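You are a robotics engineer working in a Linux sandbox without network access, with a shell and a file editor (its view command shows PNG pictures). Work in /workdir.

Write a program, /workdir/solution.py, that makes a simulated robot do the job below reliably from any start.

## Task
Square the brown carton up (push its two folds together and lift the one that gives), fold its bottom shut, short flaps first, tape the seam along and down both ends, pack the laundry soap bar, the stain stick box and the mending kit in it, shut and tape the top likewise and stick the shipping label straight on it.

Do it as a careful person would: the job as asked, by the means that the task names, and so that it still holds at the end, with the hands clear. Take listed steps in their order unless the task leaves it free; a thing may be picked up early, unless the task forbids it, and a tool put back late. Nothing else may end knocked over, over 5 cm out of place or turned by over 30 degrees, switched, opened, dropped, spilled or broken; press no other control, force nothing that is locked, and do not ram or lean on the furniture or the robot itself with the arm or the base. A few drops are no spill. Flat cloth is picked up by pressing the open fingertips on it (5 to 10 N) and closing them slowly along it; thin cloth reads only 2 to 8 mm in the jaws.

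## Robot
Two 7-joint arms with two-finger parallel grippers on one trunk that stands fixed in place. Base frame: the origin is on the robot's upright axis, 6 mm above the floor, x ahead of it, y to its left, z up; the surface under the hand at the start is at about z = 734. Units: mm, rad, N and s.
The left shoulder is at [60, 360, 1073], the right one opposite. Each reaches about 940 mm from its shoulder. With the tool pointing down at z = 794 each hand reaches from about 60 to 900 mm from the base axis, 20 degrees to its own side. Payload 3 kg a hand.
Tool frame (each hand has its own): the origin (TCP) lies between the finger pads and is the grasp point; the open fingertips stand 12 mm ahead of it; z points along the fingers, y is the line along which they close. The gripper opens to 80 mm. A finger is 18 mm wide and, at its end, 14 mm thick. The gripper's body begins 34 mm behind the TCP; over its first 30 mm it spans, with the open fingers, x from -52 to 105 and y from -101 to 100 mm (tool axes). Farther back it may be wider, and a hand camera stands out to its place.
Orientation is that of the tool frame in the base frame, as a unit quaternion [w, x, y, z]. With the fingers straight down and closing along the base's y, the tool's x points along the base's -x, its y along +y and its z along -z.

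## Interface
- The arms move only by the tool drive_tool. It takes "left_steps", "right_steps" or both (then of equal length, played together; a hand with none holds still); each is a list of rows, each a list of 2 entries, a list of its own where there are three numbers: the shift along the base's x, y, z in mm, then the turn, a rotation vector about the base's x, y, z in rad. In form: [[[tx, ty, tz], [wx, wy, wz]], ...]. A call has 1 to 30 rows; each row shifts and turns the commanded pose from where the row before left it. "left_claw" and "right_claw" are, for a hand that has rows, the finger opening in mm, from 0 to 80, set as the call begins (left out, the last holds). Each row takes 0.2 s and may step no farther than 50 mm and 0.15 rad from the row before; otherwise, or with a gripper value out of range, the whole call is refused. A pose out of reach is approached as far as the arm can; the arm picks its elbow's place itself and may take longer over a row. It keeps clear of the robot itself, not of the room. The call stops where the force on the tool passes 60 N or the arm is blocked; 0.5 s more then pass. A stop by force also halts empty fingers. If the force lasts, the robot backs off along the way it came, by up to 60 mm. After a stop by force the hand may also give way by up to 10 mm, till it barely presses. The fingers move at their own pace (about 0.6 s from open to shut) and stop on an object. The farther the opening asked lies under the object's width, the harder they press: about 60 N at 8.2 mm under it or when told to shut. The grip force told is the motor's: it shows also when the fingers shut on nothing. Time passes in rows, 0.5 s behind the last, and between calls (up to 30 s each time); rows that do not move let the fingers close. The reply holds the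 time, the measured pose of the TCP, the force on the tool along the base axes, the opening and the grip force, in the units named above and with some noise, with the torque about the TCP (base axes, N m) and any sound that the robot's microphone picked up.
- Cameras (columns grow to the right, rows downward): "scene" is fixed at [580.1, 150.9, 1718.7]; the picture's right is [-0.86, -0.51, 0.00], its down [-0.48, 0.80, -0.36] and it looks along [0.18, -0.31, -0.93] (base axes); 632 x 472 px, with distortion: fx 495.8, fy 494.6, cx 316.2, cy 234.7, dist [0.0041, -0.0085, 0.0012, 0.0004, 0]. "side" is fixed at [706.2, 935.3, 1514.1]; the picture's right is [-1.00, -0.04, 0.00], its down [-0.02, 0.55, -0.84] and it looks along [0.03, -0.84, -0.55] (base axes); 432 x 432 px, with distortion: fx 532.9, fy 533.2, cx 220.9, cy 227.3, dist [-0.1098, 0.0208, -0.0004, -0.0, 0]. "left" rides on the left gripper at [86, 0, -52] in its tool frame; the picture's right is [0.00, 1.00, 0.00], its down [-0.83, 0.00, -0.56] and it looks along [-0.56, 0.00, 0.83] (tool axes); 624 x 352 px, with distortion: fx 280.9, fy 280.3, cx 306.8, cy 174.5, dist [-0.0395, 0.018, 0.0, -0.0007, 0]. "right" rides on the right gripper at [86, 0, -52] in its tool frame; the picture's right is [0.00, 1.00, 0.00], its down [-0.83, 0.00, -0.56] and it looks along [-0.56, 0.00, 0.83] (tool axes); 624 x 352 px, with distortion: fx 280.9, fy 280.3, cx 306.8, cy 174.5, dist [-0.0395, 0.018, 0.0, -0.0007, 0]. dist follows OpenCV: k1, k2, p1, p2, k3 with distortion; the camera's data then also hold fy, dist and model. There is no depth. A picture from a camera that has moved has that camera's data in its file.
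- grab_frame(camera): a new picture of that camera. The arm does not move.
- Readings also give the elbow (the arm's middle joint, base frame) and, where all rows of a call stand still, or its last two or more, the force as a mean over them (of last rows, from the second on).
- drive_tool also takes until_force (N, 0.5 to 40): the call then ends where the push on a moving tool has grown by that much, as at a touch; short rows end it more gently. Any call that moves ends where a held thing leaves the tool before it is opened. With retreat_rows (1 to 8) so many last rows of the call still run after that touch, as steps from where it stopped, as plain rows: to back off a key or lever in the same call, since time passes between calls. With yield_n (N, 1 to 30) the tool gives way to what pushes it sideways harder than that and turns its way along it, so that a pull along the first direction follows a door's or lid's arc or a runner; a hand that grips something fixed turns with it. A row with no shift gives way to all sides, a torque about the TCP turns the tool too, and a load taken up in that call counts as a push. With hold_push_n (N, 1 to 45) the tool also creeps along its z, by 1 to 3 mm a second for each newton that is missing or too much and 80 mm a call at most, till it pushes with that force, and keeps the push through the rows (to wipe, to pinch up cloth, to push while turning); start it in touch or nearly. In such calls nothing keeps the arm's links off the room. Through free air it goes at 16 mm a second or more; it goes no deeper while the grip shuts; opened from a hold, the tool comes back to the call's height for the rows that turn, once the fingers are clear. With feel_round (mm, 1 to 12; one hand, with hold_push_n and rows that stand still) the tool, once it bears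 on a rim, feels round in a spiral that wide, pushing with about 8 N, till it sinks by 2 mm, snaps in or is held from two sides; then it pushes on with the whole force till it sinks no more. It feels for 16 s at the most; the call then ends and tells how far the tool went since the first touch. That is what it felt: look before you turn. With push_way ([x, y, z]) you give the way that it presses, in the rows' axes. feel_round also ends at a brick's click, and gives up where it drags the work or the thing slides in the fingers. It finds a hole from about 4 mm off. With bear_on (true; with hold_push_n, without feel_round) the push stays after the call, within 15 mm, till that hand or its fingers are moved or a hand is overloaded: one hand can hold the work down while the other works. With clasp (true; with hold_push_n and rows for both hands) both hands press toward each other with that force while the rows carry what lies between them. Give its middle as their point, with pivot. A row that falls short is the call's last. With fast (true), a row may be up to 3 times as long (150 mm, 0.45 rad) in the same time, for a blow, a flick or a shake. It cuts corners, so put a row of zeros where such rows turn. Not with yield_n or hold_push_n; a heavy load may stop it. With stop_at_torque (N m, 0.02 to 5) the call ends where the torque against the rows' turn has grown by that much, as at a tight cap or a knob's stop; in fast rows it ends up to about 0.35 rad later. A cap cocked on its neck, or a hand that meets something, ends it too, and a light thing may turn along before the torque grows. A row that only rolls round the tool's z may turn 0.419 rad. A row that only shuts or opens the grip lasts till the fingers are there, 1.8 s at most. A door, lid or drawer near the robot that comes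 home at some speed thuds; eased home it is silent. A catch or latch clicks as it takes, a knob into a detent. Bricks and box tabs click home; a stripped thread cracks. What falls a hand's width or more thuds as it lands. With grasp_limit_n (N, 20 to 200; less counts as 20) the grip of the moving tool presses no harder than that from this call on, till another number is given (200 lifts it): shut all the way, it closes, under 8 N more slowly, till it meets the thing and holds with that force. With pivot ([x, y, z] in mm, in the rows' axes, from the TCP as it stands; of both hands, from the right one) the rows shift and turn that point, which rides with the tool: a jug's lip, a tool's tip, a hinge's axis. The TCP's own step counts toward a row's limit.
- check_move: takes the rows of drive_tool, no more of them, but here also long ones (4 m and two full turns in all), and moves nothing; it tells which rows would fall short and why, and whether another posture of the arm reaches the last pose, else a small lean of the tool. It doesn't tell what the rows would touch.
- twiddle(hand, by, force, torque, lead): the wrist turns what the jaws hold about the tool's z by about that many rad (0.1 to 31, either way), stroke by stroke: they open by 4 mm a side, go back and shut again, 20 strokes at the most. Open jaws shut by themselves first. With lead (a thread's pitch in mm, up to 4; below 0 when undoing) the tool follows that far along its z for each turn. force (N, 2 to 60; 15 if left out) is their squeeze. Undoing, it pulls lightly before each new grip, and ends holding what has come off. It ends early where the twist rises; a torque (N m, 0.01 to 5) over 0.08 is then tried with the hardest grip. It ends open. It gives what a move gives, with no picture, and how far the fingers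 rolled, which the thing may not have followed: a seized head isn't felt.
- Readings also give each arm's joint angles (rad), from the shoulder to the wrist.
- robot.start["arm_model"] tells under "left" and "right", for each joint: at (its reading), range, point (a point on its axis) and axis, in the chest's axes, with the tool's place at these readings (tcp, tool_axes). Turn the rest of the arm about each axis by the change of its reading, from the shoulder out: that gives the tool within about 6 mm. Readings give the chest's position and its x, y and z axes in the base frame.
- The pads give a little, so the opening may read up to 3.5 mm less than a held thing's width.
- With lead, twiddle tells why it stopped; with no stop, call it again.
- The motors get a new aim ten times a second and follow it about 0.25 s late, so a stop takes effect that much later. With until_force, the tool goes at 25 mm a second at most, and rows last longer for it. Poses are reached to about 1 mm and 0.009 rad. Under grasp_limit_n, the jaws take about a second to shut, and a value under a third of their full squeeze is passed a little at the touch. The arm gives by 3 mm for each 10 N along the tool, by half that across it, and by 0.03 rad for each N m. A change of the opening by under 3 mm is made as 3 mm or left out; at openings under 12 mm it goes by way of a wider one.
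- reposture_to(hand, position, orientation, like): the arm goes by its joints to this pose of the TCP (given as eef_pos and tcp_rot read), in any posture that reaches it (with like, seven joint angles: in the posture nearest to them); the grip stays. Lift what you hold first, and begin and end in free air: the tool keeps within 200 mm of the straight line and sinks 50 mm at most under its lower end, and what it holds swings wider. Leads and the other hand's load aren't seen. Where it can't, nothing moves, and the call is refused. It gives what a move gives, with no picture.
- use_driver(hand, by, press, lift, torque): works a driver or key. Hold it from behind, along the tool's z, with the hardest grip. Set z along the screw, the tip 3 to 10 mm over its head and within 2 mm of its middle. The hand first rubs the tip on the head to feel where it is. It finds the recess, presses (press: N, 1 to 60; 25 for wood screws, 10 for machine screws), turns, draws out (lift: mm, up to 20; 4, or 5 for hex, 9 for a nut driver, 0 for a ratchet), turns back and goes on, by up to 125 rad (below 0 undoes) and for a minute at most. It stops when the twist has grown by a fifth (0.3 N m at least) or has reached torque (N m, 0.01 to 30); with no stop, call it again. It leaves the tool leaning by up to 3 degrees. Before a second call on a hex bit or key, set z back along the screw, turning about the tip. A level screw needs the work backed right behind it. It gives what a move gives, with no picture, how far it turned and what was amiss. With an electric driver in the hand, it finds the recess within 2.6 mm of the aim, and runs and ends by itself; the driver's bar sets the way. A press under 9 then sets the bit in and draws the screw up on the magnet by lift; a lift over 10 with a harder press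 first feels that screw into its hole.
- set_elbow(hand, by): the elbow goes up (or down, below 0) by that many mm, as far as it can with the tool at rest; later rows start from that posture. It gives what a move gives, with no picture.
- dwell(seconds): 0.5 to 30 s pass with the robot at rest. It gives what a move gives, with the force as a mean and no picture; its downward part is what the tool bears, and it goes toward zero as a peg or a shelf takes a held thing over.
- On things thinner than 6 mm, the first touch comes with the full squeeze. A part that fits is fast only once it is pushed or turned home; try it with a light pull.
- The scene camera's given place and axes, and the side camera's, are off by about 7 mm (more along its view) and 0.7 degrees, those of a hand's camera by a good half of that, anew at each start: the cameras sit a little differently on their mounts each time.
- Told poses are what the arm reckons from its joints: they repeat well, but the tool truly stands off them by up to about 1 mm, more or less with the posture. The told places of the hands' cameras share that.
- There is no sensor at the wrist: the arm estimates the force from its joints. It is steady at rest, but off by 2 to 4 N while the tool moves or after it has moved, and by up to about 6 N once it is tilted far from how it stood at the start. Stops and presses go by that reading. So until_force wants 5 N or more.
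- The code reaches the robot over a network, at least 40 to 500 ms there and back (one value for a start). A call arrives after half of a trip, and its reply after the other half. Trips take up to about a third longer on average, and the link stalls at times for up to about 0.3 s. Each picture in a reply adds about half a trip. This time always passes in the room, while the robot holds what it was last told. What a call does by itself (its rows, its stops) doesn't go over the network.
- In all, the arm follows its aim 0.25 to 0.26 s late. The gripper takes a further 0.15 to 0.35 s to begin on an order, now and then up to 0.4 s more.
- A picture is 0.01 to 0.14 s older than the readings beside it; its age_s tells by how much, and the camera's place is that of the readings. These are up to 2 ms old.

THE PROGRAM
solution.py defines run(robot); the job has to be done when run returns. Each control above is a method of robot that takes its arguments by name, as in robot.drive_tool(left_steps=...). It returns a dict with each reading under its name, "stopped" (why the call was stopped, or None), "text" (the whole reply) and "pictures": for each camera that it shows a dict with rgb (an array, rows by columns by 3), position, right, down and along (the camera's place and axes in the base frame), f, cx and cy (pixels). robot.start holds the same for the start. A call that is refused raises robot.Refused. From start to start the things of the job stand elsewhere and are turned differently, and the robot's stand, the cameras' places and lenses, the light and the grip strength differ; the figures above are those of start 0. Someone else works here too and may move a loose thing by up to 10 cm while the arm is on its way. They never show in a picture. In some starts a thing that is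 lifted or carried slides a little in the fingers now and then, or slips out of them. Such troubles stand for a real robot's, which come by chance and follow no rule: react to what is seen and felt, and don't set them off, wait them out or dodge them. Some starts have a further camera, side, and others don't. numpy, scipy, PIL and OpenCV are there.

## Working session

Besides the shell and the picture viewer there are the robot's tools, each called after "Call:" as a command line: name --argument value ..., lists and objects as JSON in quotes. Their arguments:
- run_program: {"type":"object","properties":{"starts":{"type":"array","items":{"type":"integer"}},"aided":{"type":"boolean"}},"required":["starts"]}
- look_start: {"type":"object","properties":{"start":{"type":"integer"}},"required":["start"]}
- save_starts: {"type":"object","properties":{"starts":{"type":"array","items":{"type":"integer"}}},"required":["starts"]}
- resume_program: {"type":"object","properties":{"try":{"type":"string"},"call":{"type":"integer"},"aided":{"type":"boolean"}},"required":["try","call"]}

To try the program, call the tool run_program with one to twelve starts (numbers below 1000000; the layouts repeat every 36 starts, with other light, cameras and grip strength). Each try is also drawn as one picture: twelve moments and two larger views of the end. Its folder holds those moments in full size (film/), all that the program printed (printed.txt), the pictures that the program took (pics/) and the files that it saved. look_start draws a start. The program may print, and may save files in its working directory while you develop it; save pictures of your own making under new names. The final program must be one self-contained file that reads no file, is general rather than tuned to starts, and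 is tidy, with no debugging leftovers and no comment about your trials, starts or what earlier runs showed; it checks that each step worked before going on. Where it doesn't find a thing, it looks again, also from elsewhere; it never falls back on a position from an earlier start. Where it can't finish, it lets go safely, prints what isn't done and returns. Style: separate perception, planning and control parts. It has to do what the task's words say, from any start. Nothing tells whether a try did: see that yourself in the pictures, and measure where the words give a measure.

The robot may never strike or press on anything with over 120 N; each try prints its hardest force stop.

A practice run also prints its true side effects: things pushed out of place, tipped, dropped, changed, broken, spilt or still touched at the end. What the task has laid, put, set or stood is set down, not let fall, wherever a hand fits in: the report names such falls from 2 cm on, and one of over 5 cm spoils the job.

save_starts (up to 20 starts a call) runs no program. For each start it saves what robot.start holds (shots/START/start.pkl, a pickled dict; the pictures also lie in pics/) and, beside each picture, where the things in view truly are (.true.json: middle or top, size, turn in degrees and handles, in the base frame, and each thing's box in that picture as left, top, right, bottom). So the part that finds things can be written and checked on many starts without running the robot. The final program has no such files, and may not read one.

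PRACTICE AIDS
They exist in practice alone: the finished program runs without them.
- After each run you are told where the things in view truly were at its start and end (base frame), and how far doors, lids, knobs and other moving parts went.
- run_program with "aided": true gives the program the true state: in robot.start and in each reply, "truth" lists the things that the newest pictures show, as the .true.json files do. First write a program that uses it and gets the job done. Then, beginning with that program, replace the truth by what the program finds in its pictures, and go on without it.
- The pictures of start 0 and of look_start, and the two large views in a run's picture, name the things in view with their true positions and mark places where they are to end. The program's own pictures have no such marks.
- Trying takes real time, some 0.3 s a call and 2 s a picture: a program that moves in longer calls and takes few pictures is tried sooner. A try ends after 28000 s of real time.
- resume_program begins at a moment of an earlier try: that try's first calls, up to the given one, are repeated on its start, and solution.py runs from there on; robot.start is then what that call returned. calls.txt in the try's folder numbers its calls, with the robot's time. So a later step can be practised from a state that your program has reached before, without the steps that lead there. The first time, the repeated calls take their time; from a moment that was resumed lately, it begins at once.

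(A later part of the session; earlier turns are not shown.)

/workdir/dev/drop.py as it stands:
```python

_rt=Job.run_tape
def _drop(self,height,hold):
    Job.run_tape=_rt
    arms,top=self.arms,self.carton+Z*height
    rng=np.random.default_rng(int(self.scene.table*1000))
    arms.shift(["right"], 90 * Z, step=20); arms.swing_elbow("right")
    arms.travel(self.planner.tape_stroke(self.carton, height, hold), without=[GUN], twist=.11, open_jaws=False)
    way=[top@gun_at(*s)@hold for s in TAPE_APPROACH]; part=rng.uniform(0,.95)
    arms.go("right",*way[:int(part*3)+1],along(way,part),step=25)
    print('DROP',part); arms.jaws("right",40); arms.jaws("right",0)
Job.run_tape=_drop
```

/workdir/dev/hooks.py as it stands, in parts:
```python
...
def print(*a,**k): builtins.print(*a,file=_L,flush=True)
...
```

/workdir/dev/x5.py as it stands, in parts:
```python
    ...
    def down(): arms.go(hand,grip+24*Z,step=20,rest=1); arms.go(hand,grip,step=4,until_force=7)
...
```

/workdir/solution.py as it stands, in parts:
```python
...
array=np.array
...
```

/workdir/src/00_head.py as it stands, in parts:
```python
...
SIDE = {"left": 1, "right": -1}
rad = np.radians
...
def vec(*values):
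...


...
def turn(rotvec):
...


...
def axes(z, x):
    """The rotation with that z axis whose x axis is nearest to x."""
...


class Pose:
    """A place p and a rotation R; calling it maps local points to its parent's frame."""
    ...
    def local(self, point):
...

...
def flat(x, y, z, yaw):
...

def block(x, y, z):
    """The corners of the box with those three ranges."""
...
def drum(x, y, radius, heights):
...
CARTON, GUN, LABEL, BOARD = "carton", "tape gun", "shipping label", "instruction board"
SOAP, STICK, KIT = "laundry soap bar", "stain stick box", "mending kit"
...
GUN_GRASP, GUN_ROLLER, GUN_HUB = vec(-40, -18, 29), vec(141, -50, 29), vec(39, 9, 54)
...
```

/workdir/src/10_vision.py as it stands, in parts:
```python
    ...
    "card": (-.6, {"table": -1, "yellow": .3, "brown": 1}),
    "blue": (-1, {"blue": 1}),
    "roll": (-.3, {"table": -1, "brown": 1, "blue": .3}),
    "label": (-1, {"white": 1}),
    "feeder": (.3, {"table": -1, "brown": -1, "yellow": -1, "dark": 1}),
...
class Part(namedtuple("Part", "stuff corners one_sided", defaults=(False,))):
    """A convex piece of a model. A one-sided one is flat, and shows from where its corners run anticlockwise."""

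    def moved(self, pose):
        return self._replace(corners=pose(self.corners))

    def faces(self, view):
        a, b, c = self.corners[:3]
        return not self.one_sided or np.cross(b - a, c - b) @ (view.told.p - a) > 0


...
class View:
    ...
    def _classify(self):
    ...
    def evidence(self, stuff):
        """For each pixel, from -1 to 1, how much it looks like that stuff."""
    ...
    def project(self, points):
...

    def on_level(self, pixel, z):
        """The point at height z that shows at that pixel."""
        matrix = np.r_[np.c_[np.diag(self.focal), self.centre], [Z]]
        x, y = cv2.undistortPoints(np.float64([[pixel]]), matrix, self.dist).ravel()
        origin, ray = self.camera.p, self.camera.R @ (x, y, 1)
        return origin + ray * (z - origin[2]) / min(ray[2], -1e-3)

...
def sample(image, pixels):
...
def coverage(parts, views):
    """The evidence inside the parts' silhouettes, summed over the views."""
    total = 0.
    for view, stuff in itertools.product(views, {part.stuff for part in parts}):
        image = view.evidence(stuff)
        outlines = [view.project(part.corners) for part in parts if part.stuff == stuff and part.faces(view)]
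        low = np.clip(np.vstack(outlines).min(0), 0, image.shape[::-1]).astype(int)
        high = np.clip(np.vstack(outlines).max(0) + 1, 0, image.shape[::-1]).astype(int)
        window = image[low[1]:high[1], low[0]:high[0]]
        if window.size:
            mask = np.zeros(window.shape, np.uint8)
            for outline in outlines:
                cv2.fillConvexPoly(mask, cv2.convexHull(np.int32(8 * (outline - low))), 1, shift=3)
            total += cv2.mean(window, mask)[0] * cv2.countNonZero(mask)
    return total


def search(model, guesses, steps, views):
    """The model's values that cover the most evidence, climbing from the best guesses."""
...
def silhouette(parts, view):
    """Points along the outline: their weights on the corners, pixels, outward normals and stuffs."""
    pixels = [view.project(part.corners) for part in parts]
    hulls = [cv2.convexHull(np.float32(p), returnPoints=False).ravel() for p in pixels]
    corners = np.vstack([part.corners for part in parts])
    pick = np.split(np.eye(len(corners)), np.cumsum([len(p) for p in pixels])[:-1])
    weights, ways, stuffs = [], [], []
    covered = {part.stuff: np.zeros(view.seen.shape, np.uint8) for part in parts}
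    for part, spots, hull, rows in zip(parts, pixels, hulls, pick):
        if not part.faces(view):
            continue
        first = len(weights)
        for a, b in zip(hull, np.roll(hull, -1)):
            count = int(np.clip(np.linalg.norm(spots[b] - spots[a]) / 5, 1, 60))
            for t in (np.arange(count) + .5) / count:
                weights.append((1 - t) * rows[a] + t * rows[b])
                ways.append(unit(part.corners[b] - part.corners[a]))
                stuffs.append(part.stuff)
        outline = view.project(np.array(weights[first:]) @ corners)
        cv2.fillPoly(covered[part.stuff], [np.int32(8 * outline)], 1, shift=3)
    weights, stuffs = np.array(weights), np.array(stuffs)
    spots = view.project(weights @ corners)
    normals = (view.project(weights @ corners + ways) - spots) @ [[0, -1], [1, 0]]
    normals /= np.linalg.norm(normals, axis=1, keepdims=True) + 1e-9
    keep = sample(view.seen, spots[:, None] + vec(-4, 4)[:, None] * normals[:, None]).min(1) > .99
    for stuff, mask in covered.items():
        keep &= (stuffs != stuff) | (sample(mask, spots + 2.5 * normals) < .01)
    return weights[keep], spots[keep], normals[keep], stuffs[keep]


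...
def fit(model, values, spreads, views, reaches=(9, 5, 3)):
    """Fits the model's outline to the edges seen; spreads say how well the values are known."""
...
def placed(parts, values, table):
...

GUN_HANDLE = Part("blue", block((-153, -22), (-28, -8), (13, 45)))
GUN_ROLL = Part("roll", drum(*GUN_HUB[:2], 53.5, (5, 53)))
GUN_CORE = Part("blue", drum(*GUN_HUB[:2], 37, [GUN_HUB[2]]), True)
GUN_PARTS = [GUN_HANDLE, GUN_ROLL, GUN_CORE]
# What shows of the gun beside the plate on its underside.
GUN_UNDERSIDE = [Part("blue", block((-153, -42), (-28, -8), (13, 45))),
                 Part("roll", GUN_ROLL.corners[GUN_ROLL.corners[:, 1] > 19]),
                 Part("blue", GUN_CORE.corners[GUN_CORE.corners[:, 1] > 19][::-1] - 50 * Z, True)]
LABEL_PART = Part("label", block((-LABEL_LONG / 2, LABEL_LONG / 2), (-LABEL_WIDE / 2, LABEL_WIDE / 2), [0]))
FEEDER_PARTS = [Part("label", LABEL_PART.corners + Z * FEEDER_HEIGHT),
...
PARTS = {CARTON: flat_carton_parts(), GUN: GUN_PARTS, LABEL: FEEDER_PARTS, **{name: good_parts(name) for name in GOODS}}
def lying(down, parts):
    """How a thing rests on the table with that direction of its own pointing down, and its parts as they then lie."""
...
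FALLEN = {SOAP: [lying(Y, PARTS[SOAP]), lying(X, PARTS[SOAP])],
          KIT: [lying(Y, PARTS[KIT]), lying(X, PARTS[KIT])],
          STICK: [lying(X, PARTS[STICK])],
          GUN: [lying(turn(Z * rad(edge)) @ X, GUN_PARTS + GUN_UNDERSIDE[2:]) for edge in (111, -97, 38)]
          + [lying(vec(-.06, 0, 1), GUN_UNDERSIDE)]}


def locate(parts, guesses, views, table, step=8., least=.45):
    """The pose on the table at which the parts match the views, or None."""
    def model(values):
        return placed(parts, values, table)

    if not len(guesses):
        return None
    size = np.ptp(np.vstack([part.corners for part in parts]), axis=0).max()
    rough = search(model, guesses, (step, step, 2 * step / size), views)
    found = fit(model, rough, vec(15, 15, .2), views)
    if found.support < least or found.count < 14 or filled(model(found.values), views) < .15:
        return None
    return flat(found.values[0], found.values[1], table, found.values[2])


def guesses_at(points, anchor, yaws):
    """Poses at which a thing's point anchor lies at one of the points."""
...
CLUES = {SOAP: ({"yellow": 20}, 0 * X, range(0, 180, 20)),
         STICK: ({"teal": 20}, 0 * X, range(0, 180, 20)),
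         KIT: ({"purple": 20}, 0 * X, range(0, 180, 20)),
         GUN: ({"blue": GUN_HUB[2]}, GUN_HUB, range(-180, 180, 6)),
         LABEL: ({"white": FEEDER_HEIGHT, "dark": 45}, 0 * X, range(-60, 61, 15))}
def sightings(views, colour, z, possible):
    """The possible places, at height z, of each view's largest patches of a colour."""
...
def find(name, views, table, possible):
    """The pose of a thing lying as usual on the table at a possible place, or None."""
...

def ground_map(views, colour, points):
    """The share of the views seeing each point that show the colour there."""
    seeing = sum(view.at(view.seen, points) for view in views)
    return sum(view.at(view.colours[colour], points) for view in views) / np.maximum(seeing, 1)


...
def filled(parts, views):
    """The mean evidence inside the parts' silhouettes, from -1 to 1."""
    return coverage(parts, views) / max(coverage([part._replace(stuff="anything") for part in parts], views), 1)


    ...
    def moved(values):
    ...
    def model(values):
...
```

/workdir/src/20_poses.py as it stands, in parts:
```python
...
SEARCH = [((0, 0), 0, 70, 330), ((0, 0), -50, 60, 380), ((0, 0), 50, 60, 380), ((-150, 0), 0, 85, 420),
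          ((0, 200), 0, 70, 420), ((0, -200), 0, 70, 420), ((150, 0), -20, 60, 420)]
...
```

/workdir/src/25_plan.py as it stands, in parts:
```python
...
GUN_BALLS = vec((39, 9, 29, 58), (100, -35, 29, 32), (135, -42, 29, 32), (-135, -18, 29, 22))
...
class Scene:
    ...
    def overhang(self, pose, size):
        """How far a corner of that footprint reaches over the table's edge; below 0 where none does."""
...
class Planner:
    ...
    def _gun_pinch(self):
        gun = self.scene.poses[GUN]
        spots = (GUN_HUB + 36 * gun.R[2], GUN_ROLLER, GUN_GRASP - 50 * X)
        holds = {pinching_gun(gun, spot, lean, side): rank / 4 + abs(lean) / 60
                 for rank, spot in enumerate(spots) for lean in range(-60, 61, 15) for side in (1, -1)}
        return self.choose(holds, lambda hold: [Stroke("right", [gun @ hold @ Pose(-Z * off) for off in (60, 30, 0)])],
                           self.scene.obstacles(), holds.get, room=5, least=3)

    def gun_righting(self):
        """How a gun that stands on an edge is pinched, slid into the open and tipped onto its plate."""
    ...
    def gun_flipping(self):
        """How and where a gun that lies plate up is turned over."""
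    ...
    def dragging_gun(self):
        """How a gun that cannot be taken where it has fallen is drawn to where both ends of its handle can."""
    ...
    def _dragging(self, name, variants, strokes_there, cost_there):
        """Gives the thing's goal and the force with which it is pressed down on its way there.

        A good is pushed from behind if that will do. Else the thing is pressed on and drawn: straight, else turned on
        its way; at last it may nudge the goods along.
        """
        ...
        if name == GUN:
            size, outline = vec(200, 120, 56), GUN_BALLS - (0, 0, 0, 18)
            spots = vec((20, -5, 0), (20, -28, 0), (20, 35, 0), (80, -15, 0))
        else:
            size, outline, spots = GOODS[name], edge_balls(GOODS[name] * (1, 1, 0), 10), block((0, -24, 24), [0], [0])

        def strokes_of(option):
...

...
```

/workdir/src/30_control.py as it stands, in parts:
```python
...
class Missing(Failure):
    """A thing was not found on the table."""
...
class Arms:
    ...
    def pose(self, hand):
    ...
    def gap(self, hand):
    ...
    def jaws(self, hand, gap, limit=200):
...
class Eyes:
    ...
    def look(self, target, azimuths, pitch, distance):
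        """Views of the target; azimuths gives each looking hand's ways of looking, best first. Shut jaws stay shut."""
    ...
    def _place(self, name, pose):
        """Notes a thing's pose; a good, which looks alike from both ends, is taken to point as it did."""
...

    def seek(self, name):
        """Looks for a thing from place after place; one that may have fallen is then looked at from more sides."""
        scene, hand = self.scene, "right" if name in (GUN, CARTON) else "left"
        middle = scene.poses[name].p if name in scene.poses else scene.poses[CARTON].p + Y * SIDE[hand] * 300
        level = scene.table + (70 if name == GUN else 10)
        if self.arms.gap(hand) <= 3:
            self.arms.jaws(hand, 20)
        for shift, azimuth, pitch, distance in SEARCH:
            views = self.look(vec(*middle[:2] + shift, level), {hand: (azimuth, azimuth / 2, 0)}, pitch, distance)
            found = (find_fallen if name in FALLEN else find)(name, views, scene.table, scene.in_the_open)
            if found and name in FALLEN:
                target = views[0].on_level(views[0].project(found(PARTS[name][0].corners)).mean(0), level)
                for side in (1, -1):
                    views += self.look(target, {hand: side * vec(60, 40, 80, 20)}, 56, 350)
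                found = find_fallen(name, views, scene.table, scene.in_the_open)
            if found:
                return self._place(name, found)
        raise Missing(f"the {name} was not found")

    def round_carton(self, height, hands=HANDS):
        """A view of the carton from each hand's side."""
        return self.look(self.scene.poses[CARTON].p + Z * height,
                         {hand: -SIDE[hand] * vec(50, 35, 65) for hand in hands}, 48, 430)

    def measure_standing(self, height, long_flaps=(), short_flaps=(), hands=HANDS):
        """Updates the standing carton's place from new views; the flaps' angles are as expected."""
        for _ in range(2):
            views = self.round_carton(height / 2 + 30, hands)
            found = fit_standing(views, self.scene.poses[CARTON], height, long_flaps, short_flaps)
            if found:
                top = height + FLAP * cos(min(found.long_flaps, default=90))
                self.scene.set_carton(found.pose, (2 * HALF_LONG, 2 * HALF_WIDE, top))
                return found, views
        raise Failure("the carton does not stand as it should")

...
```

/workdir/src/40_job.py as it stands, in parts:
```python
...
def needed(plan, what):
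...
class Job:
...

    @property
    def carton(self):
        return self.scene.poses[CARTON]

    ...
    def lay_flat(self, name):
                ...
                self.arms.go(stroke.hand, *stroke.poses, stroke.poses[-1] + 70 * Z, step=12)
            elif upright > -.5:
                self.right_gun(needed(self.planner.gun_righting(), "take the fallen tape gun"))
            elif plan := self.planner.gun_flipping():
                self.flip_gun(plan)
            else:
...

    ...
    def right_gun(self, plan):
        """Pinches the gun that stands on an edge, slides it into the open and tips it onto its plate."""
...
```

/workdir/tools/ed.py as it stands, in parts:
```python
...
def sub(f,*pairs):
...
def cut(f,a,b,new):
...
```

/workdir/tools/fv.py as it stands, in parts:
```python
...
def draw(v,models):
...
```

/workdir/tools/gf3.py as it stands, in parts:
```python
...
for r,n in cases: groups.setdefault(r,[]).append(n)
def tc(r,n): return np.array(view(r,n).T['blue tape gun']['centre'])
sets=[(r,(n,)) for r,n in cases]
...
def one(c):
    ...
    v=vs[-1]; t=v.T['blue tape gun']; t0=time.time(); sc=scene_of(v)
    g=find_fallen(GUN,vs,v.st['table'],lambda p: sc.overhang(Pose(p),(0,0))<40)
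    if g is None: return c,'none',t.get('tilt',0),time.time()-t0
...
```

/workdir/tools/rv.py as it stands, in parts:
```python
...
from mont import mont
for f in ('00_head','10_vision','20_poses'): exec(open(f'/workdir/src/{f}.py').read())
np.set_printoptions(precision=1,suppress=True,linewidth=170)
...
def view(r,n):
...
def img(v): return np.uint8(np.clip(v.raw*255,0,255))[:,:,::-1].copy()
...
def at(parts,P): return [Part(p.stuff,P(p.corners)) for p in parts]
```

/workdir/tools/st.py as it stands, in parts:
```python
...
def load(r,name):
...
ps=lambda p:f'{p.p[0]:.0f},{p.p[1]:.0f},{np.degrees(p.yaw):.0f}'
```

View /tmp/m.png

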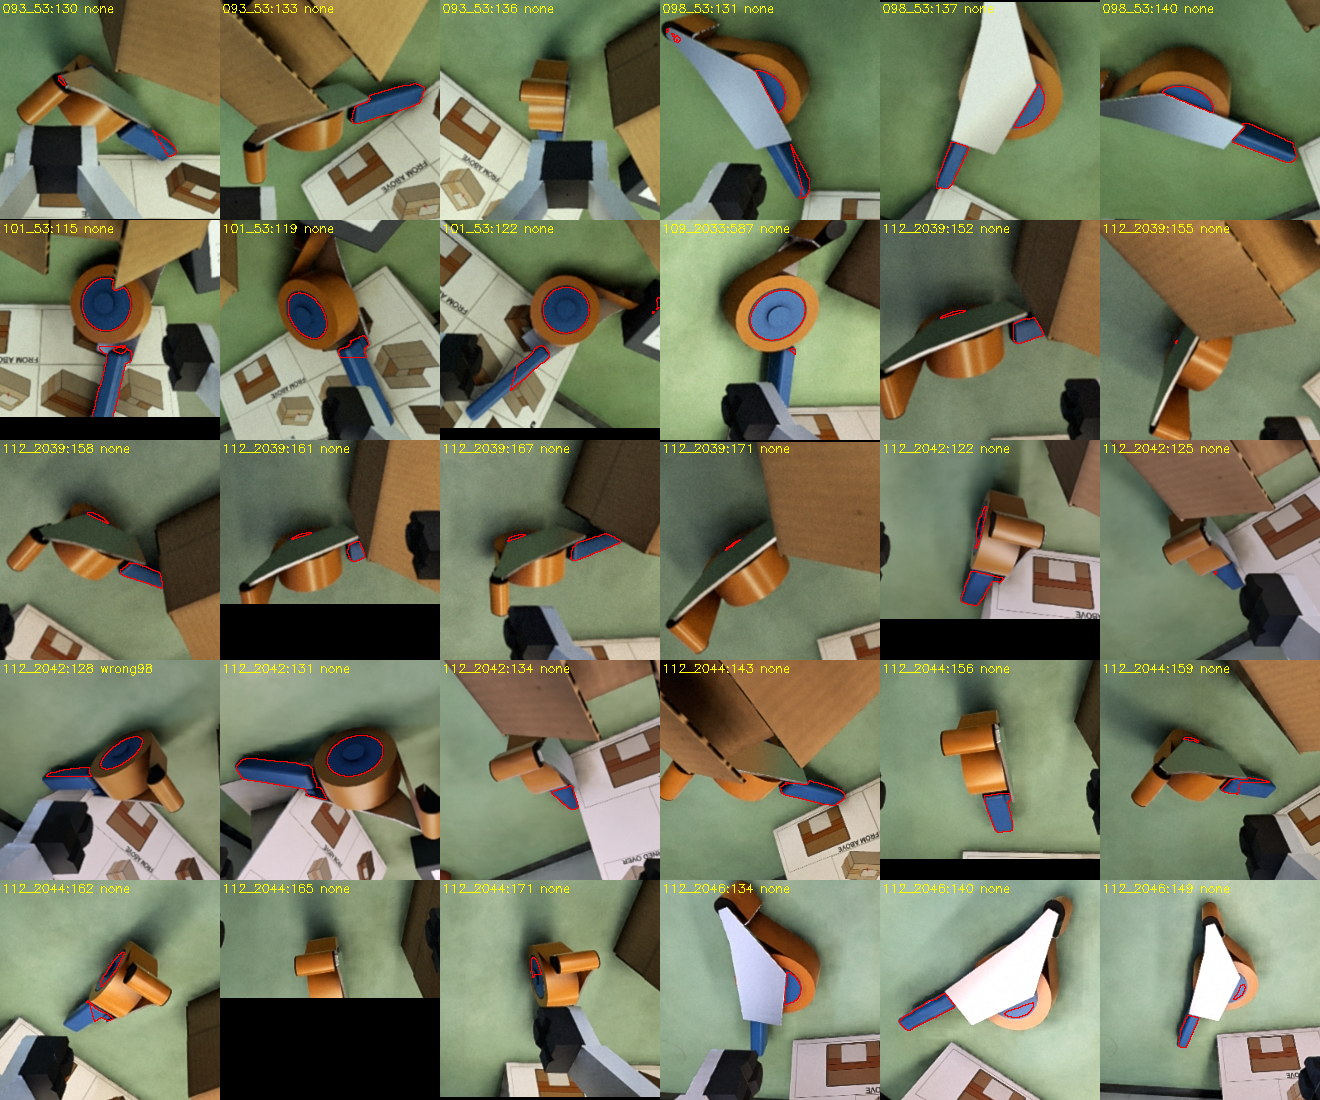

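```bash
cd /workdir && grep -E "PIC" runs/112_start2046*/log.txt | tail -8 | grep -o "tape:[^ ]*"; cat > /tmp/t2.py <<'E'
from rv import *
v=view('112_start2046',140); t=v.T['blue tape gun']
R=turn(Z*rad(t['yaw']))@FALLEN[GUN][3][0].R; g=Pose(np.array(t['centre'])-R@(0,0,29),R); print(R)
grid=np.stack(np.meshgrid(np.arange(-170,171,.5),np.arange(80,-81,-.5),[0]),-1)[:,:,0]
im=np.uint8(v.at(v.raw,g(grid))*255)[:,:,::-1].copy()
for x in range(-150,151,50): cv2.line(im,(2*(x+170),0),(2*(x+170),400),(0,0,0)); cv2.putText(im,str(x),(2*(x+170),10),0,.4,(0,0,255))
for y in range(-50,51,25): cv2.line(im,(0,2*(80-y)),(800,2*(80-y)),(0,0,0)); cv2.putText(im,str(y),(0,2*(80-y)),0,.4,(0,0,255))
cv2.imwrite('/tmp/n.png',im)
E
./py /tmp/t2.py
```

```text
tape:943,-439,758/166/t176
tape:943,-446,759/165/t175
tape:944,-449,758/165/t176
tape:944,-453,759/164/t174
[[-1.   0.2 -0.1]
 [ 0.2  1.   0. ]
 [ 0.1  0.  -1. ]]
```

View /tmp/n.png

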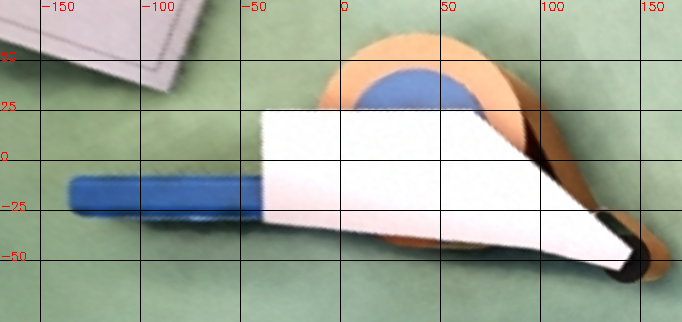

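```bash
cd /workdir && cp -r src bak/src_113pre && cat > /tmp/e1.py <<'E'
from ed import *
sub('10_vision',
'''    "blue": (-1, {"blue": 1}),
''','''    "blue": (-1, {"blue": 1}),
    "handle": (-1, {"brown": -.2, "blue": 1}),
''',
'''    """A convex piece of a model. A one-sided one is flat, and shows from where its corners run anticlockwise."""
''','''    """A convex piece of a model. A one-sided one is flat, and shows from where its corners run anticlockwise.

    A piece of no stuff may look like anything, and hides the others.
    """
''',
'''    for view, stuff in itertools.product(views, {part.stuff for part in parts}):
        image = view.evidence(stuff)
        outlines = [view.project(part.corners) for part in parts if part.stuff == stuff and part.faces(view)]
        low''','''    for view, stuff in {(view, part.stuff) for view in views for part in parts if part.stuff and part.faces(view)}:
        image, outlines = view.evidence(stuff), view.outlines(parts, stuff)
        low''',
'''            for outline in outlines:
                cv2.fillConvexPoly(mask, cv2.convexHull(np.int32(8 * (outline - low))), 1, shift=3)
''','''            for value, group in ((1, outlines), (0, view.outlines(parts, None))):
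                for outline in group:
                    cv2.fillConvexPoly(mask, cv2.convexHull(np.int32(8 * (outline - low))), value, shift=3)
''',
'''    def on_level(self, pixel, z):
''','''    def outlines(self, parts, stuff):
        return [self.project(part.corners) for part in parts if part.stuff == stuff and part.faces(self)]

    def on_level(self, pixel, z):
''',
'''        keep &= (stuffs != stuff) | (sample(mask, spots + 2.5 * normals) < .01)
''','''        beside = sample(mask, spots + 2.5 * normals) < .01
        keep &= (stuffs != stuff) | beside if stuff else (stuffs != stuff) & beside
''')
cut('10_vision','GUN_HANDLE = Part(','LABEL_PART = Part(','''GUN_ROLL = Part("roll", drum(*GUN_HUB[:2], 53.5, (5, 53)))
GUN_CORE = Part("blue", drum(*GUN_HUB[:2], 37, [GUN_HUB[2]]), True)
GUN_PARTS = [Part("blue", block((-153, -22), (-28, -8), (13, 45))), GUN_ROLL, GUN_CORE]
# The gun as it shows from any side, with its roller and the shiny plate on its underside.
WHOLE_GUN = [GUN_PARTS[0]._replace(stuff="handle"), GUN_ROLL, GUN_CORE,
             Part("blue", GUN_CORE.corners[::-1] - 50 * Z, True), Part("roll", drum(*GUN_ROLLER[:2], 12.5, (5, 53))),
             Part(None, vec((-39, 25, 0), (67, 25, 0), (147, -45, 0), (140, -55, 0), (-39, -31, 0)), True)]
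''')
sub('10_vision','''          GUN: [lying(turn(Z * rad(edge)) @ X, GUN_PARTS + GUN_UNDERSIDE[2:]) for edge in (111, -97, 38)]
          + [lying(vec(-.06, 0, 1), GUN_UNDERSIDE)]}''','''          GUN: [lying(turn(Z * rad(edge)) @ X, WHOLE_GUN) for edge in (111, -97, 38)]
          + [lying(vec(-.06, 0, 1), WHOLE_GUN)]}''')
E
cat tools/ed.py; ./py /tmp/e1.py; grep -n "LABEL_PART = " src/*.py; cat > /tmp/t3.py <<'E'
from rv import *
print([l.p for l,_ in FALLEN[GUN]])
E
./py /tmp/t3.py;  sed -n '/^def lying/,/^def locate/p' bak/src_113pre/10_vision.py | head -3; cd /workdir; python3 - <<'E'
for f in ('00_head','10_vision'): exec(open(f'/workdir/bak/src_113pre/{f}.py').read())
print([l.p for l,_ in FALLEN[GUN]])
E
grep -ho "tape:[^ ]*/t[89][0-9]" runs/*/log.txt | awk -F'[,/]' '{print $3}' | sort | uniq -c | head -30
```

```text
import glob
def _p(f):
    g=glob.glob(f'/workdir/src/{f}*'); return g[0] if g and '/' not in f else '/workdir/'+f
def sub(f,*pairs):
    p=_p(f); s=open(p).read()
    for a,b in zip(pairs[::2],pairs[1::2]):
        assert s.count(a)==1,(f,s.count(a),a[:70]); s=s.replace(a,b)
    open(p,'w').write(s)
def cut(f,a,b,new):
    p=_p(f); s=open(p).read(); assert s.count(a)==1,(f,s.count(a),a)
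    i=s.index(a); j=len(s) if b is None else s.index(b,i+len(a)); open(p,'w').write(s[:i]+new+s[j:])
src/10_vision.py:295:LABEL_PART = Part("label", block((-LABEL_LONG / 2, LABEL_LONG / 2), (-LABEL_WIDE / 2, LABEL_WIDE / 2), [0]))
[array([ 0. ,  0. , 47.7]), array([ 0. ,  0. , 46.4]), array([ 0. ,  0. , 92.8]), array([ 0. ,  0. , 54.1])]
def lying(down, parts):
    """How a thing rests on the table with that direction of its own pointing down, and its parts as they then lie."""
    rotation = axes(-down, Z if down[0] == 1 else X).T
[array([ 0.        ,  0.        , 47.74487934]), array([ 0.        ,  0.        , 46.43730179]), array([ 0.        ,  0.        , 89.77071195]), array([ 0.        ,  0.        , 54.08273853])]
      1 1015
      1 1038
      1 1045
      1 1047
      1 1048
      1 1050
      1 1055
      1 1082
      1 1093
      1 1118
      1 1119
      1 1121
      3 1122
      1 1124
      1 1128
      1 1131
      1 1133
      2 1135
      1 1138
      1 1140
      5 783
      3 790
      5 793
      7 794
     38 795
     10 797
     15 818
      5 828
      3 834
      1 933
```

```bash
cd /workdir && cat > /tmp/e1.py <<'E'
from ed import *
sub('10_vision',
'''    return coverage(parts, views) / max(coverage([part._replace(stuff="anything") for part in parts], views), 1)
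''','''    area = coverage([part._replace(stuff=part.stuff and "anything") for part in parts], views)
    return coverage(parts, views) / max(area, 1)
''',
'''    @property
    def camera(self):
''','''    def overlook(self, corners):
        """Leaves the convex thing with those corners out of what is seen."""
        hidden = np.zeros(self.seen.shape, np.uint8)
        cv2.fillConvexPoly(hidden, cv2.convexHull(np.int32(self.project(corners))), 1)
        self.seen &= hidden == 0
        self.colours, self._evidence = self._classify(), {}

    @property
    def camera(self):
''')
sub('tools/gf3.py','''    g=find_fallen(GUN,vs''','''    if os.environ.get('MASK'):
        lo,hi=v.st['shape'][0]
        for w in vs: w.overlook(v.poses[CARTON](block(*zip(lo,hi))))
    g=find_fallen(GUN,vs''')
E
./py /tmp/e1.py
cat > /tmp/v2.py <<'E'
def find_fallen(name, views, table, possible):
    colour, = CLUES[name][0]
    found = []
    for lie, parts in [(Pose(0 * X), WHOLE_GUN)] + FALLEN[name]:
        def model(values):
            return placed(parts, values, table)
        middles=[part.corners.mean(0) for part in parts[:2]]
        guesses=[g for m in middles for g in guesses_at(sightings(views,colour,table+m[2],possible),m,range(0,360,15))]
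        if guesses:
            values, support, count = fit(model, search(model,guesses,(8,8,.1),views), vec(8, 8, .1), views)
            fl=filled(model(values), views)
            score = support + .5 * fl + .05 * (parts is WHOLE_GUN)
            if os.environ.get('V'): print('  ',values,round(support,2),round(fl,2),count,int(coverage(model(values), views)))
            if score > .55 and count > 14:
                found.append((score, coverage(model(values), views), flat(*values[:2], table, values[2]) @ lie))
    most = max([1] + [covered for _, covered, _ in found])
    return max(found, key=lambda entry: entry[0] + entry[1] / most, default=[None])[-1]
E
MASK=1 VAR=/tmp/v2.py timeout 550 ./py tools/gf3.py
```

```text
1 : 94 ok 78 none 13 t 0.88
093_53:133=none/t90 093_53:136=none/t90 101_53:115=wrong64/t53 101_53:119=wrong66/t53 101_53:122=wrong65/t53 112_2039:152=none/t90 112_2039:155=none/t90 112_2039:158=none/t90 112_2039:161=none/t90 112_2039:167=none/t90 112_2039:171=none/t90 112_2042:125=none/t90 112_2042:134=none/t90 112_2044:143=none/t90 112_2044:165=none/t90 112_2049:139=none/t0
3 : 29 ok 26 none 2 t 3.76
101_53:115=none/t53 112_2039:155=wrong154/t90 112_2039:161=none/t90
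```

```bash
cd /workdir && VAR=/tmp/v2.py timeout 550 ./py tools/gf3.py
```

```text
1 : 94 ok 72 none 15 t 0.87
093_53:130=none/t90 093_53:133=wrong34/t90 093_53:136=none/t90 101_53:115=none/t53 101_53:119=wrong66/t53 101_53:122=wrong22/t53 103_73:162=wrong9/t0 103_73:169=wrong88/t0 109_2033:587=wrong29/t0 112_2039:145=none/t90 112_2039:152=none/t90 112_2039:155=none/t90 112_2039:158=none/t90 112_2039:161=none/t90 112_2039:167=none/t90 112_2039:171=none/t90 112_2042:125=none/t90 112_2042:134=none/t90 112_2044:143=wrong102/t90 112_2044:159=none/t90 112_2044:165=none/t90 112_2049:139=none/t0
3 : 29 ok 24 none 5 t 3.67
093_53:130=none/t90 101_53:115=none/t53 103_73:162=none/t0 112_2039:155=none/t90 112_2039:161=none/t90
```

```bash
cd /workdir && cat > /tmp/t2.py <<'E'
from gf import *
import os
exec(open('/tmp/v2.py').read()); os.environ['V']='1'
ims=[]
for r,n,k in (('112_start2039',158,0),('112_start2039',167,0),('093_start53',133,0),('112_start2044',159,0)):
    v=view(r,n); t=v.T['blue tape gun']
    lo,hi=v.st['shape'][0]; v.overlook(v.poses[CARTON](block(*zip(lo,hi))))
    R=turn(Z*rad(t['yaw']))@FALLEN[GUN][k][0].R; g=Pose(np.array(t['centre'])-R@(0,0,29),R)
    P=[p.moved(g) for p in WHOLE_GUN]
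    print(r,n,t['centre'],t['yaw'],coverage(P,[v]),filled(P,[v]))
    find_fallen(GUN,[v],v.st['table'],lambda p:True)
    im=img(v); im[~v.seen]//=2; ims.append(draw(v,[P],im))
cv2.imwrite('/tmp/n.png',np.vstack([np.hstack(ims[:2]),np.hstack(ims[2:])]))
E
./py /tmp/t2.py
```

```text
112_start2039 158 [811.0, -195.0, 797.0] -82.0 2199.199995875358 0.7149544850049929
   [777.6 -33.    1.6] 0.0 0.0 0 0
   [758.7 -31.1   2.1] 0.0 0.0 0 0
   [ 669.9 -149.3    3.1] 0.33 1.0 11 611
   [ 787.6 -250.8    5.8] 0.24 0.32 18 811
   [786.9 -30.    1.8] 0.0 0.0 0 0
112_start2039 167 [811.0, -195.0, 797.0] -82.0 1124.6999980807304 0.7463171851896021
093_start53 133 [921.0, -252.0, 797.0] -135.0 1148.0 0.7852257181942544
   [ 934.  -284.5    4.1] 0.39 0.66 7 785
   [ 977.8 -204.7    0.3] 0.21 0.25 19 1144
   [ 992.8 -114.     1.2] 0.17 0.23 15 1460
   [ 910.8 -195.6   -0. ] 0.23 0.61 10 780
   [1118.  -141.2    0.5] 0.15 0.32 13 1180
112_start2044 159 [788.0, -316.0, 795.0] -171.0 2444.699996948242 0.763491566817065
   [1001.2 -281.8    0.1] 0.43 0.5 3 134
   [ 783.3 -289.     3.3] 0.8 0.75 59 2401
   [1016.8 -286.1    0.1] 0.67 0.5 4 120
   [ 847.  -300.4    3.2] 0.4 0.04 24 94
   [1013.1 -329.8    0.1] 0.5 0.38 3 104
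```

View /tmp/n.png

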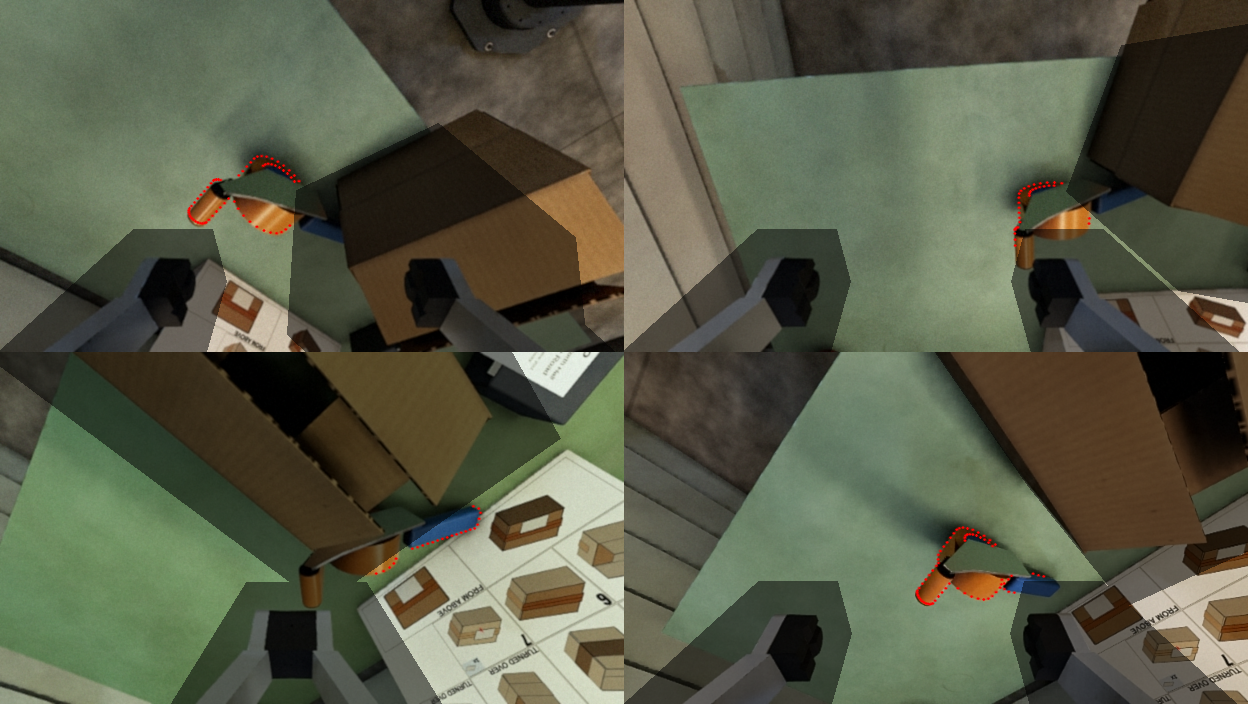

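```bash
cd /workdir && cat > /tmp/e1.py <<'E'
from ed import *
cut('10_vision','    def overlook(self','    @property','''    def overlook_card(self, corners):
        """Leaves the card within those corners out of what is seen."""
        within = cv2.fillConvexPoly(np.uint8(0 * self.seen), cv2.convexHull(np.int32(self.project(corners))), 1)
        self.seen &= (within == 0) | ~self.colours["brown"]
        self.colours, self._evidence = self._classify(), {}

''')
sub('tools/gf3.py','w.overlook(','w.overlook_card(')
E
./py /tmp/e1.py; MASK=1 VAR=/tmp/v2.py timeout 550 ./py tools/gf3.py; cat tools/fgo.py
```

```text
1 : 94 ok 80 none 10 t 0.94
093_53:130=wrong83/t90 093_53:136=none/t90 101_53:115=wrong14/t53 101_53:119=wrong66/t53 101_53:122=wrong65/t53 112_2039:155=none/t90 112_2039:158=none/t90 112_2039:161=none/t90 112_2039:167=none/t90 112_2039:171=none/t90 112_2042:125=none/t90 112_2042:134=none/t90 112_2044:165=none/t90 112_2049:139=none/t0
3 : 29 ok 28 none 1 t 3.65
101_53:115=none/t53
"""fallen goods regression"""
from rv import *
import re,os,time
bad=tot=0; seen=set()
for f in sorted(glob.glob('/workdir/runs/0[6-9]*/log.txt')+glob.glob('/workdir/runs/1*/log.txt')):
    r=f.split('/')[-2]; pics=[]
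    if len(sys.argv)>1 and not any(r.startswith(a) for a in sys.argv[1:]): continue
    for l in open(f):
        m=re.match(r'\[(\d+)\] snap<look PIC left',l)
        if m: pics.append(int(m[1]))
        elif re.match(r'\[\d+\] \d+s (?!_cross|travel|_repos|snap)',l): pics=[]
        m=re.match(r' +find_fallen (.*) ->',l)
        if m and m[1]!=GUN and len(pics)>=3:
            name=m[1]; g=pics[-3:]; pics=[]
            try: vs=[view(r,n) for n in g]
            except Exception: continue
            t=next((t for v in vs for n,t in v.T.items() if name.split()[-2] in n),None)
            if not t or (r[3:],tuple(t['centre'])) in seen: continue
            seen.add((r[3:],tuple(t['centre'])))
            p=find_fallen(name,vs,vs[0].st['table'],lambda p:300<p[0]<1100); tot+=1
            if p is None: e='NONE'
            else:
                d=p(0,0,GOODS[name][2]/2)-t['centre']; tl=np.degrees(np.arccos(p.R[2,2]))
                e=f'd{d} t{tl:.0f}'+(' BAD' if np.linalg.norm(d)>7 else '')
            if 'BAD' in e or 'NONE' in e: bad+=1; print(r,g,name,t['centre'],t.get('tilt'),e)
print(bad,'of',tot)
```

```bash
cd /workdir && sed -n '/    def viewpoint/,/^    def table_touch/p' src/25_plan.py | head -24; sed -n '/^def looking/,/^$/p' src/20_poses.py; grep -n "in_the_open\|FALLEN" src/*.py | cut -c1-150; timeout 500 ./py tools/fgo.py
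```

```text
    def viewpoint(self, hand, target, azimuths, pitch, distance, obstacles):
        """A stroke to where the hand's camera sees the target, or None; earlier azimuths are preferred."""
        plan = self.choose(itertools.product(range(len(azimuths)), (0, 12, -12, 24), (1, 1.2, 1.45)),
                           lambda o: [Stroke(hand, [viewing(target, azimuths[o[0]], pitch + o[1], distance * o[2])])],
                           obstacles, lambda o: o[0] / 4 + abs(o[1]) / 30 + 2 * o[2], room=50)
        return plan and plan.strokes[0]

    def table_touch(self, is_bare):
src/10_vision.py:315:FALLEN = {SOAP: [lying(Y, PARTS[SOAP]), lying(X, PARTS[SOAP])],
src/10_vision.py:375:    for lie, parts in [(Pose(0 * X), PARTS[name])] + FALLEN[name]:
src/25_plan.py:75:    def in_the_open(self, point):
src/30_control.py:316:                     else find(name, views, scene.table, scene.in_the_open))
src/30_control.py:347:            found = track(name, known, views) or find(name, views, self.scene.table, self.scene.in_the_open)
src/30_control.py:379:            found = (find_fallen if name in FALLEN else find)(name, views, scene.table, scene.in_the_open)
src/30_control.py:380:            if found and name in FALLEN:
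src/30_control.py:384:                found = find_fallen(name, views, scene.table, scene.in_the_open)
072_start1 [358, 361, 364] stain stick box [636.0, -124.0, 773.0] 7 NONE
072_start19 [386, 389, 392] stain stick box [662.0, -184.0, 773.0] 3 NONE
2 of 215
```

```bash
cd /workdir && cat > /tmp/e1.py <<'E'
from ed import *
cut('10_vision','def lying(down, parts)','def locate(','''def lying(downs, parts):
    """How a thing rests on the table with each of those directions of its own down, and its parts as they then lie."""
    rotations = [axes(-down, Z if down[0] == 1 else X).T for down in downs]
    lies = [Pose(-Z * min((part.corners @ rotation[2]).min() for part in parts), rotation) for rotation in rotations]
    return [(lie, [part.moved(lie) for part in parts]) for lie in lies]


# The ways in which a thing may lie after a fall, the usual one first; the gun also plate up, or on one of three edges.
FALLEN = {SOAP: lying((-Z, Y, X), PARTS[SOAP]), KIT: lying((-Z, Y, X), PARTS[KIT]), STICK: lying((-Z, X), PARTS[STICK]),
          GUN: lying([-Z, vec(-.06, 0, 1)] + [turn(Z * rad(edge)) @ X for edge in (111, -97, 38)], WHOLE_GUN)}


''')
cut('10_vision','def find_fallen(','def ground_map(','''def find_fallen(name, views, table, possible):
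    """The pose of a thing that may lie on any face, or None."""
    colour, = CLUES[name][0]
    found = []
    for lie, parts in FALLEN[name]:
        def model(values):
            return placed(parts, values, table)

        guesses = []
        for middle in (part.corners.mean(0) for part in parts[:2]):
            guesses += guesses_at(sightings(views, colour, table + middle[2], possible), middle, range(0, 360, 15))
        if guesses:
            values, support, count = fit(model, search(model, guesses, (8, 8, .1), views), vec(8, 8, .1), views)
            score = support + .5 * filled(model(values), views) + .05 * (lie.R[2, 2] > .5)
            if score > .55 and count > 14:
                found.append((score, coverage(model(values), views), flat(*values[:2], table, values[2]) @ lie))
    most = max([1] + [covered for _, covered, _ in found])
    return max(found, key=lambda entry: entry[0] + entry[1] / most, default=[None])[-1]


''')
sub('25_plan','''    def in_the_open(self, point):
        """Whether a point lies over the table, and not at or behind the board."""
        x, y, _ = self.poses[BOARD].local(point) if BOARD in self.poses else -X
        return self.overhang(Pose(point), (0, 0)) < 40 and (x < 0 or abs(y) > 300)
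''','''    def over_table(self, point):
        return self.overhang(Pose(point), (0, 0)) < 40

    def in_the_open(self, point):
        """Whether a point lies over the table, and not at or behind the board."""
        x, y, _ = self.poses[BOARD].local(point) if BOARD in self.poses else -X
        return self.over_table(point) and (x < 0 or abs(y) > 300)
''')
cut('30_control','    def seek(self, name):','    def round_carton(','''    def seek(self, name):
        """Looks for a thing from place after place."""
        scene, hand = self.scene, "right" if name in (GUN, CARTON) else "left"
        middle = scene.poses[name].p if name in scene.poses else scene.poses[CARTON].p + Y * SIDE[hand] * 300
        level = scene.table + (60 if name == GUN else 10)
        if self.arms.gap(hand) <= 3:
            self.arms.jaws(hand, 20)
        for shift, azimuth, pitch, distance in SEARCH:
            views = self.look(vec(*middle[:2] + shift, level), {hand: (azimuth, azimuth / 2, 0)}, pitch, distance)
            found = (self._inspect(name, hand, views, level) if name in FALLEN
                     else find(name, views, scene.table, scene.in_the_open))
            if found:
                return self._place(name, found)
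        raise Missing(f"the {name} was not found")

    def _inspect(self, name, hand, views, level):
        """Looks from two more sides where a thing that may have fallen, or its colour, shows; its pose, or None."""
        def pose_seen():
            for view in views if name == GUN else []:
                view.overlook_card(scene.poses[CARTON](block(*zip(*scene.shapes[CARTON][0]))))
            return find_fallen(name, views, scene.table, possible)

        scene = self.scene
        possible = scene.over_table if name == GUN else scene.in_the_open
        spots = sightings(views, *CLUES[name][0], level, possible)
        if not spots:
            return None
        if found := pose_seen():
            spots[0] = views[0].on_level(views[0].project(found(20 * Z)), level)
        for side in (1, -1):
            views += self.look(spots[0], {hand: side * vec(60, 40, 80, 20)}, 56, 350)
        return pose_seen()

''')
E
./py /tmp/e1.py; awk 'length>120' src/*.py; sed -i 's/FALLEN\[GUN\]\[k\]/FALLEN[GUN][k+2]/' /tmp/t2.py; (MASK=1 timeout 550 ./py tools/gf3.py; timeout 400 ./py tools/fgo.py)
```

```text
1 : 94 ok 80 none 10 t 0.85
093_53:130=wrong83/t90 093_53:136=none/t90 101_53:115=wrong14/t53 101_53:119=wrong66/t53 101_53:122=wrong65/t53 112_2039:155=none/t90 112_2039:158=none/t90 112_2039:161=none/t90 112_2039:167=none/t90 112_2039:171=none/t90 112_2042:125=none/t90 112_2042:134=none/t90 112_2044:165=none/t90 112_2049:139=none/t0
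3 : 29 ok 28 none 1 t 3.39
101_53:115=none/t53
072_start1 [358, 361, 364] stain stick box [636.0, -124.0, 773.0] 7 NONE
072_start19 [386, 389, 392] stain stick box [662.0, -184.0, 773.0] 3 NONE
2 of 215
```

```bash
cd /workdir && cat > /tmp/e1.py <<'E'
from ed import *
sub('25_plan','''            spots = vec((20, -5, 0), (20, -28, 0), (20, 35, 0), (80, -15, 0))
''','''            spots = vec((20, -5, 0), (20, -28, 0), (20, 35, 0), (80, -15, 0))
            if abs(pose.R[2, 2]) < .5:
                size[2], spots = pose(GUN_BALLS[0, :3])[2] + 53 - self.scene.table, GUN_BALLS[:1, :3]
''',
'for lean in range(-60, 61, 15) for side','for lean in range(-60, 61, 5) for side')
sub('40_job','''            elif upright > -.5:
                self.right_gun(needed(self.planner.gun_righting(), "take the fallen tape gun"))
            elif plan := self.planner.gun_flipping():
''','''            elif upright > -.5 and (plan := self.planner.gun_righting()):
                self.right_gun(plan)
            elif upright < -.5 and (plan := self.planner.gun_flipping()):
''')
E
./py /tmp/e1.py; cat > /tmp/t1.py <<'E'
from st import *
import time,glob,re
import rv
def state_after(run,ns):
    sc,P=load(run,f'v{ns[-1]}')
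    vs=[rv.view(run,n) for n in ns]
    for v in vs: v.overlook_card(sc.poses[CARTON](block(*zip(*sc.shapes[CARTON][0]))))
    g=rv.find_fallen(GUN,vs,sc.table,sc.over_table)
    sc.poses[GUN]=Pose(g.p,g.R); return sc,P
for run,ns in (('112_start2044',(136,139,143)),('112_start2044',(156,159,162)),('112_start2042',(128,131,134)),('093_start53',(130,133,136)),('112_start2039',(152,158,167)),('112_start2046',(134,140)),('112_start2048',(121,128)),('112_start2049',(142,))):
    sc,P=state_after(run,ns); g=sc.poses[GUN]
    print(run,ps(g),g.R[2],'board',ps(sc.poses[BOARD]),'carton',ps(sc.poses[CARTON]))
    if abs(g.R[2,2])<.5:
        pin=P._gun_pinch(); print('  pinch',pin and (pin.option.p,(g@pin.option).p,(g@pin.option).R[:,2]))
        pl=P.gun_righting(); print('  right',pl and ps(pl.option))
    elif g.R[2,2]<0: pl=P.gun_flipping(); print('  flip',pl and ps(pl.option[0]))
    pl=P.dragging_gun(); print('  drag',pl and ps(pl.option[0]))
E
./py /tmp/t1.py
```

```text
112_start2044 855,-196,-171 [ 0.4 -0.9  0. ] board 966,-172,0 carton 641,-80,-11
  pinch None
  right None
  drag 647,-316,-171
112_start2044 785,-288,-170 [ 0.4 -0.9  0. ] board 966,-172,0 carton 641,-80,-11
  pinch (array([141., -50.,  29.]), array([ 677.9, -335.9,  890.4]), array([-0., -0., -1.]))
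  right 633,-480,69
  drag 669,-319,-170
112_start2042 963,-207,164 [ 0.4 -0.9  0. ] board 1008,-76,-11 carton 691,-59,-11
  pinch (array([141., -50.,  29.]), array([ 845.8, -204.8,  888.2]), array([ 0.1, -0. , -1. ]))
  right 736,-570,99
  drag None
093_start53 902,-232,-135 [ 0.4 -0.9  0. ] board 980,-260,-1 carton 683,-175,-5
  pinch (array([141., -50.,  29.]), array([ 842.1, -333.3,  893.5]), array([ 0.5,  0.5, -0.6]))
  right 569,-470,-81
  drag None
112_start2039 783,-199,-80 [ 0.4 -0.9  0. ] board 1046,16,1 carton 704,-78,-10
  pinch (array([141., -50.,  29.]), array([ 831.2, -305.8,  892.9]), array([ 0., -0., -1.]))
  right 659,-630,-81
  drag None
112_start2046 945,-437,166 [ 0.1  0.  -1. ] board 1018,-192,-4 carton 711,-113,-16
  flip None
  drag 675,-437,166
112_start2048 962,-464,-175 [ 0.1  0.  -1. ] board 997,-176,-6 carton 697,-110,-16
  flip None
  drag 701,-394,145
112_start2049 920,-134,-132 [0. 0. 1.] board 916,-226,-16 carton 666,-130,-15
  drag None
```

```bash
cd /workdir && cat dev/trace.txt | tr '\n' ' '; ./build last=5 extra=dev/drop.py
```

```text
find track calibrate fit_tube fit_standing making_room standing_up flipping taping_place packing_place good_grip labelling _touch_table short_flap_angle   tape_cover smoothing  held_label laid_label steadying_beside find_fallen gun_flipping dragging_gun gun_righting 
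```

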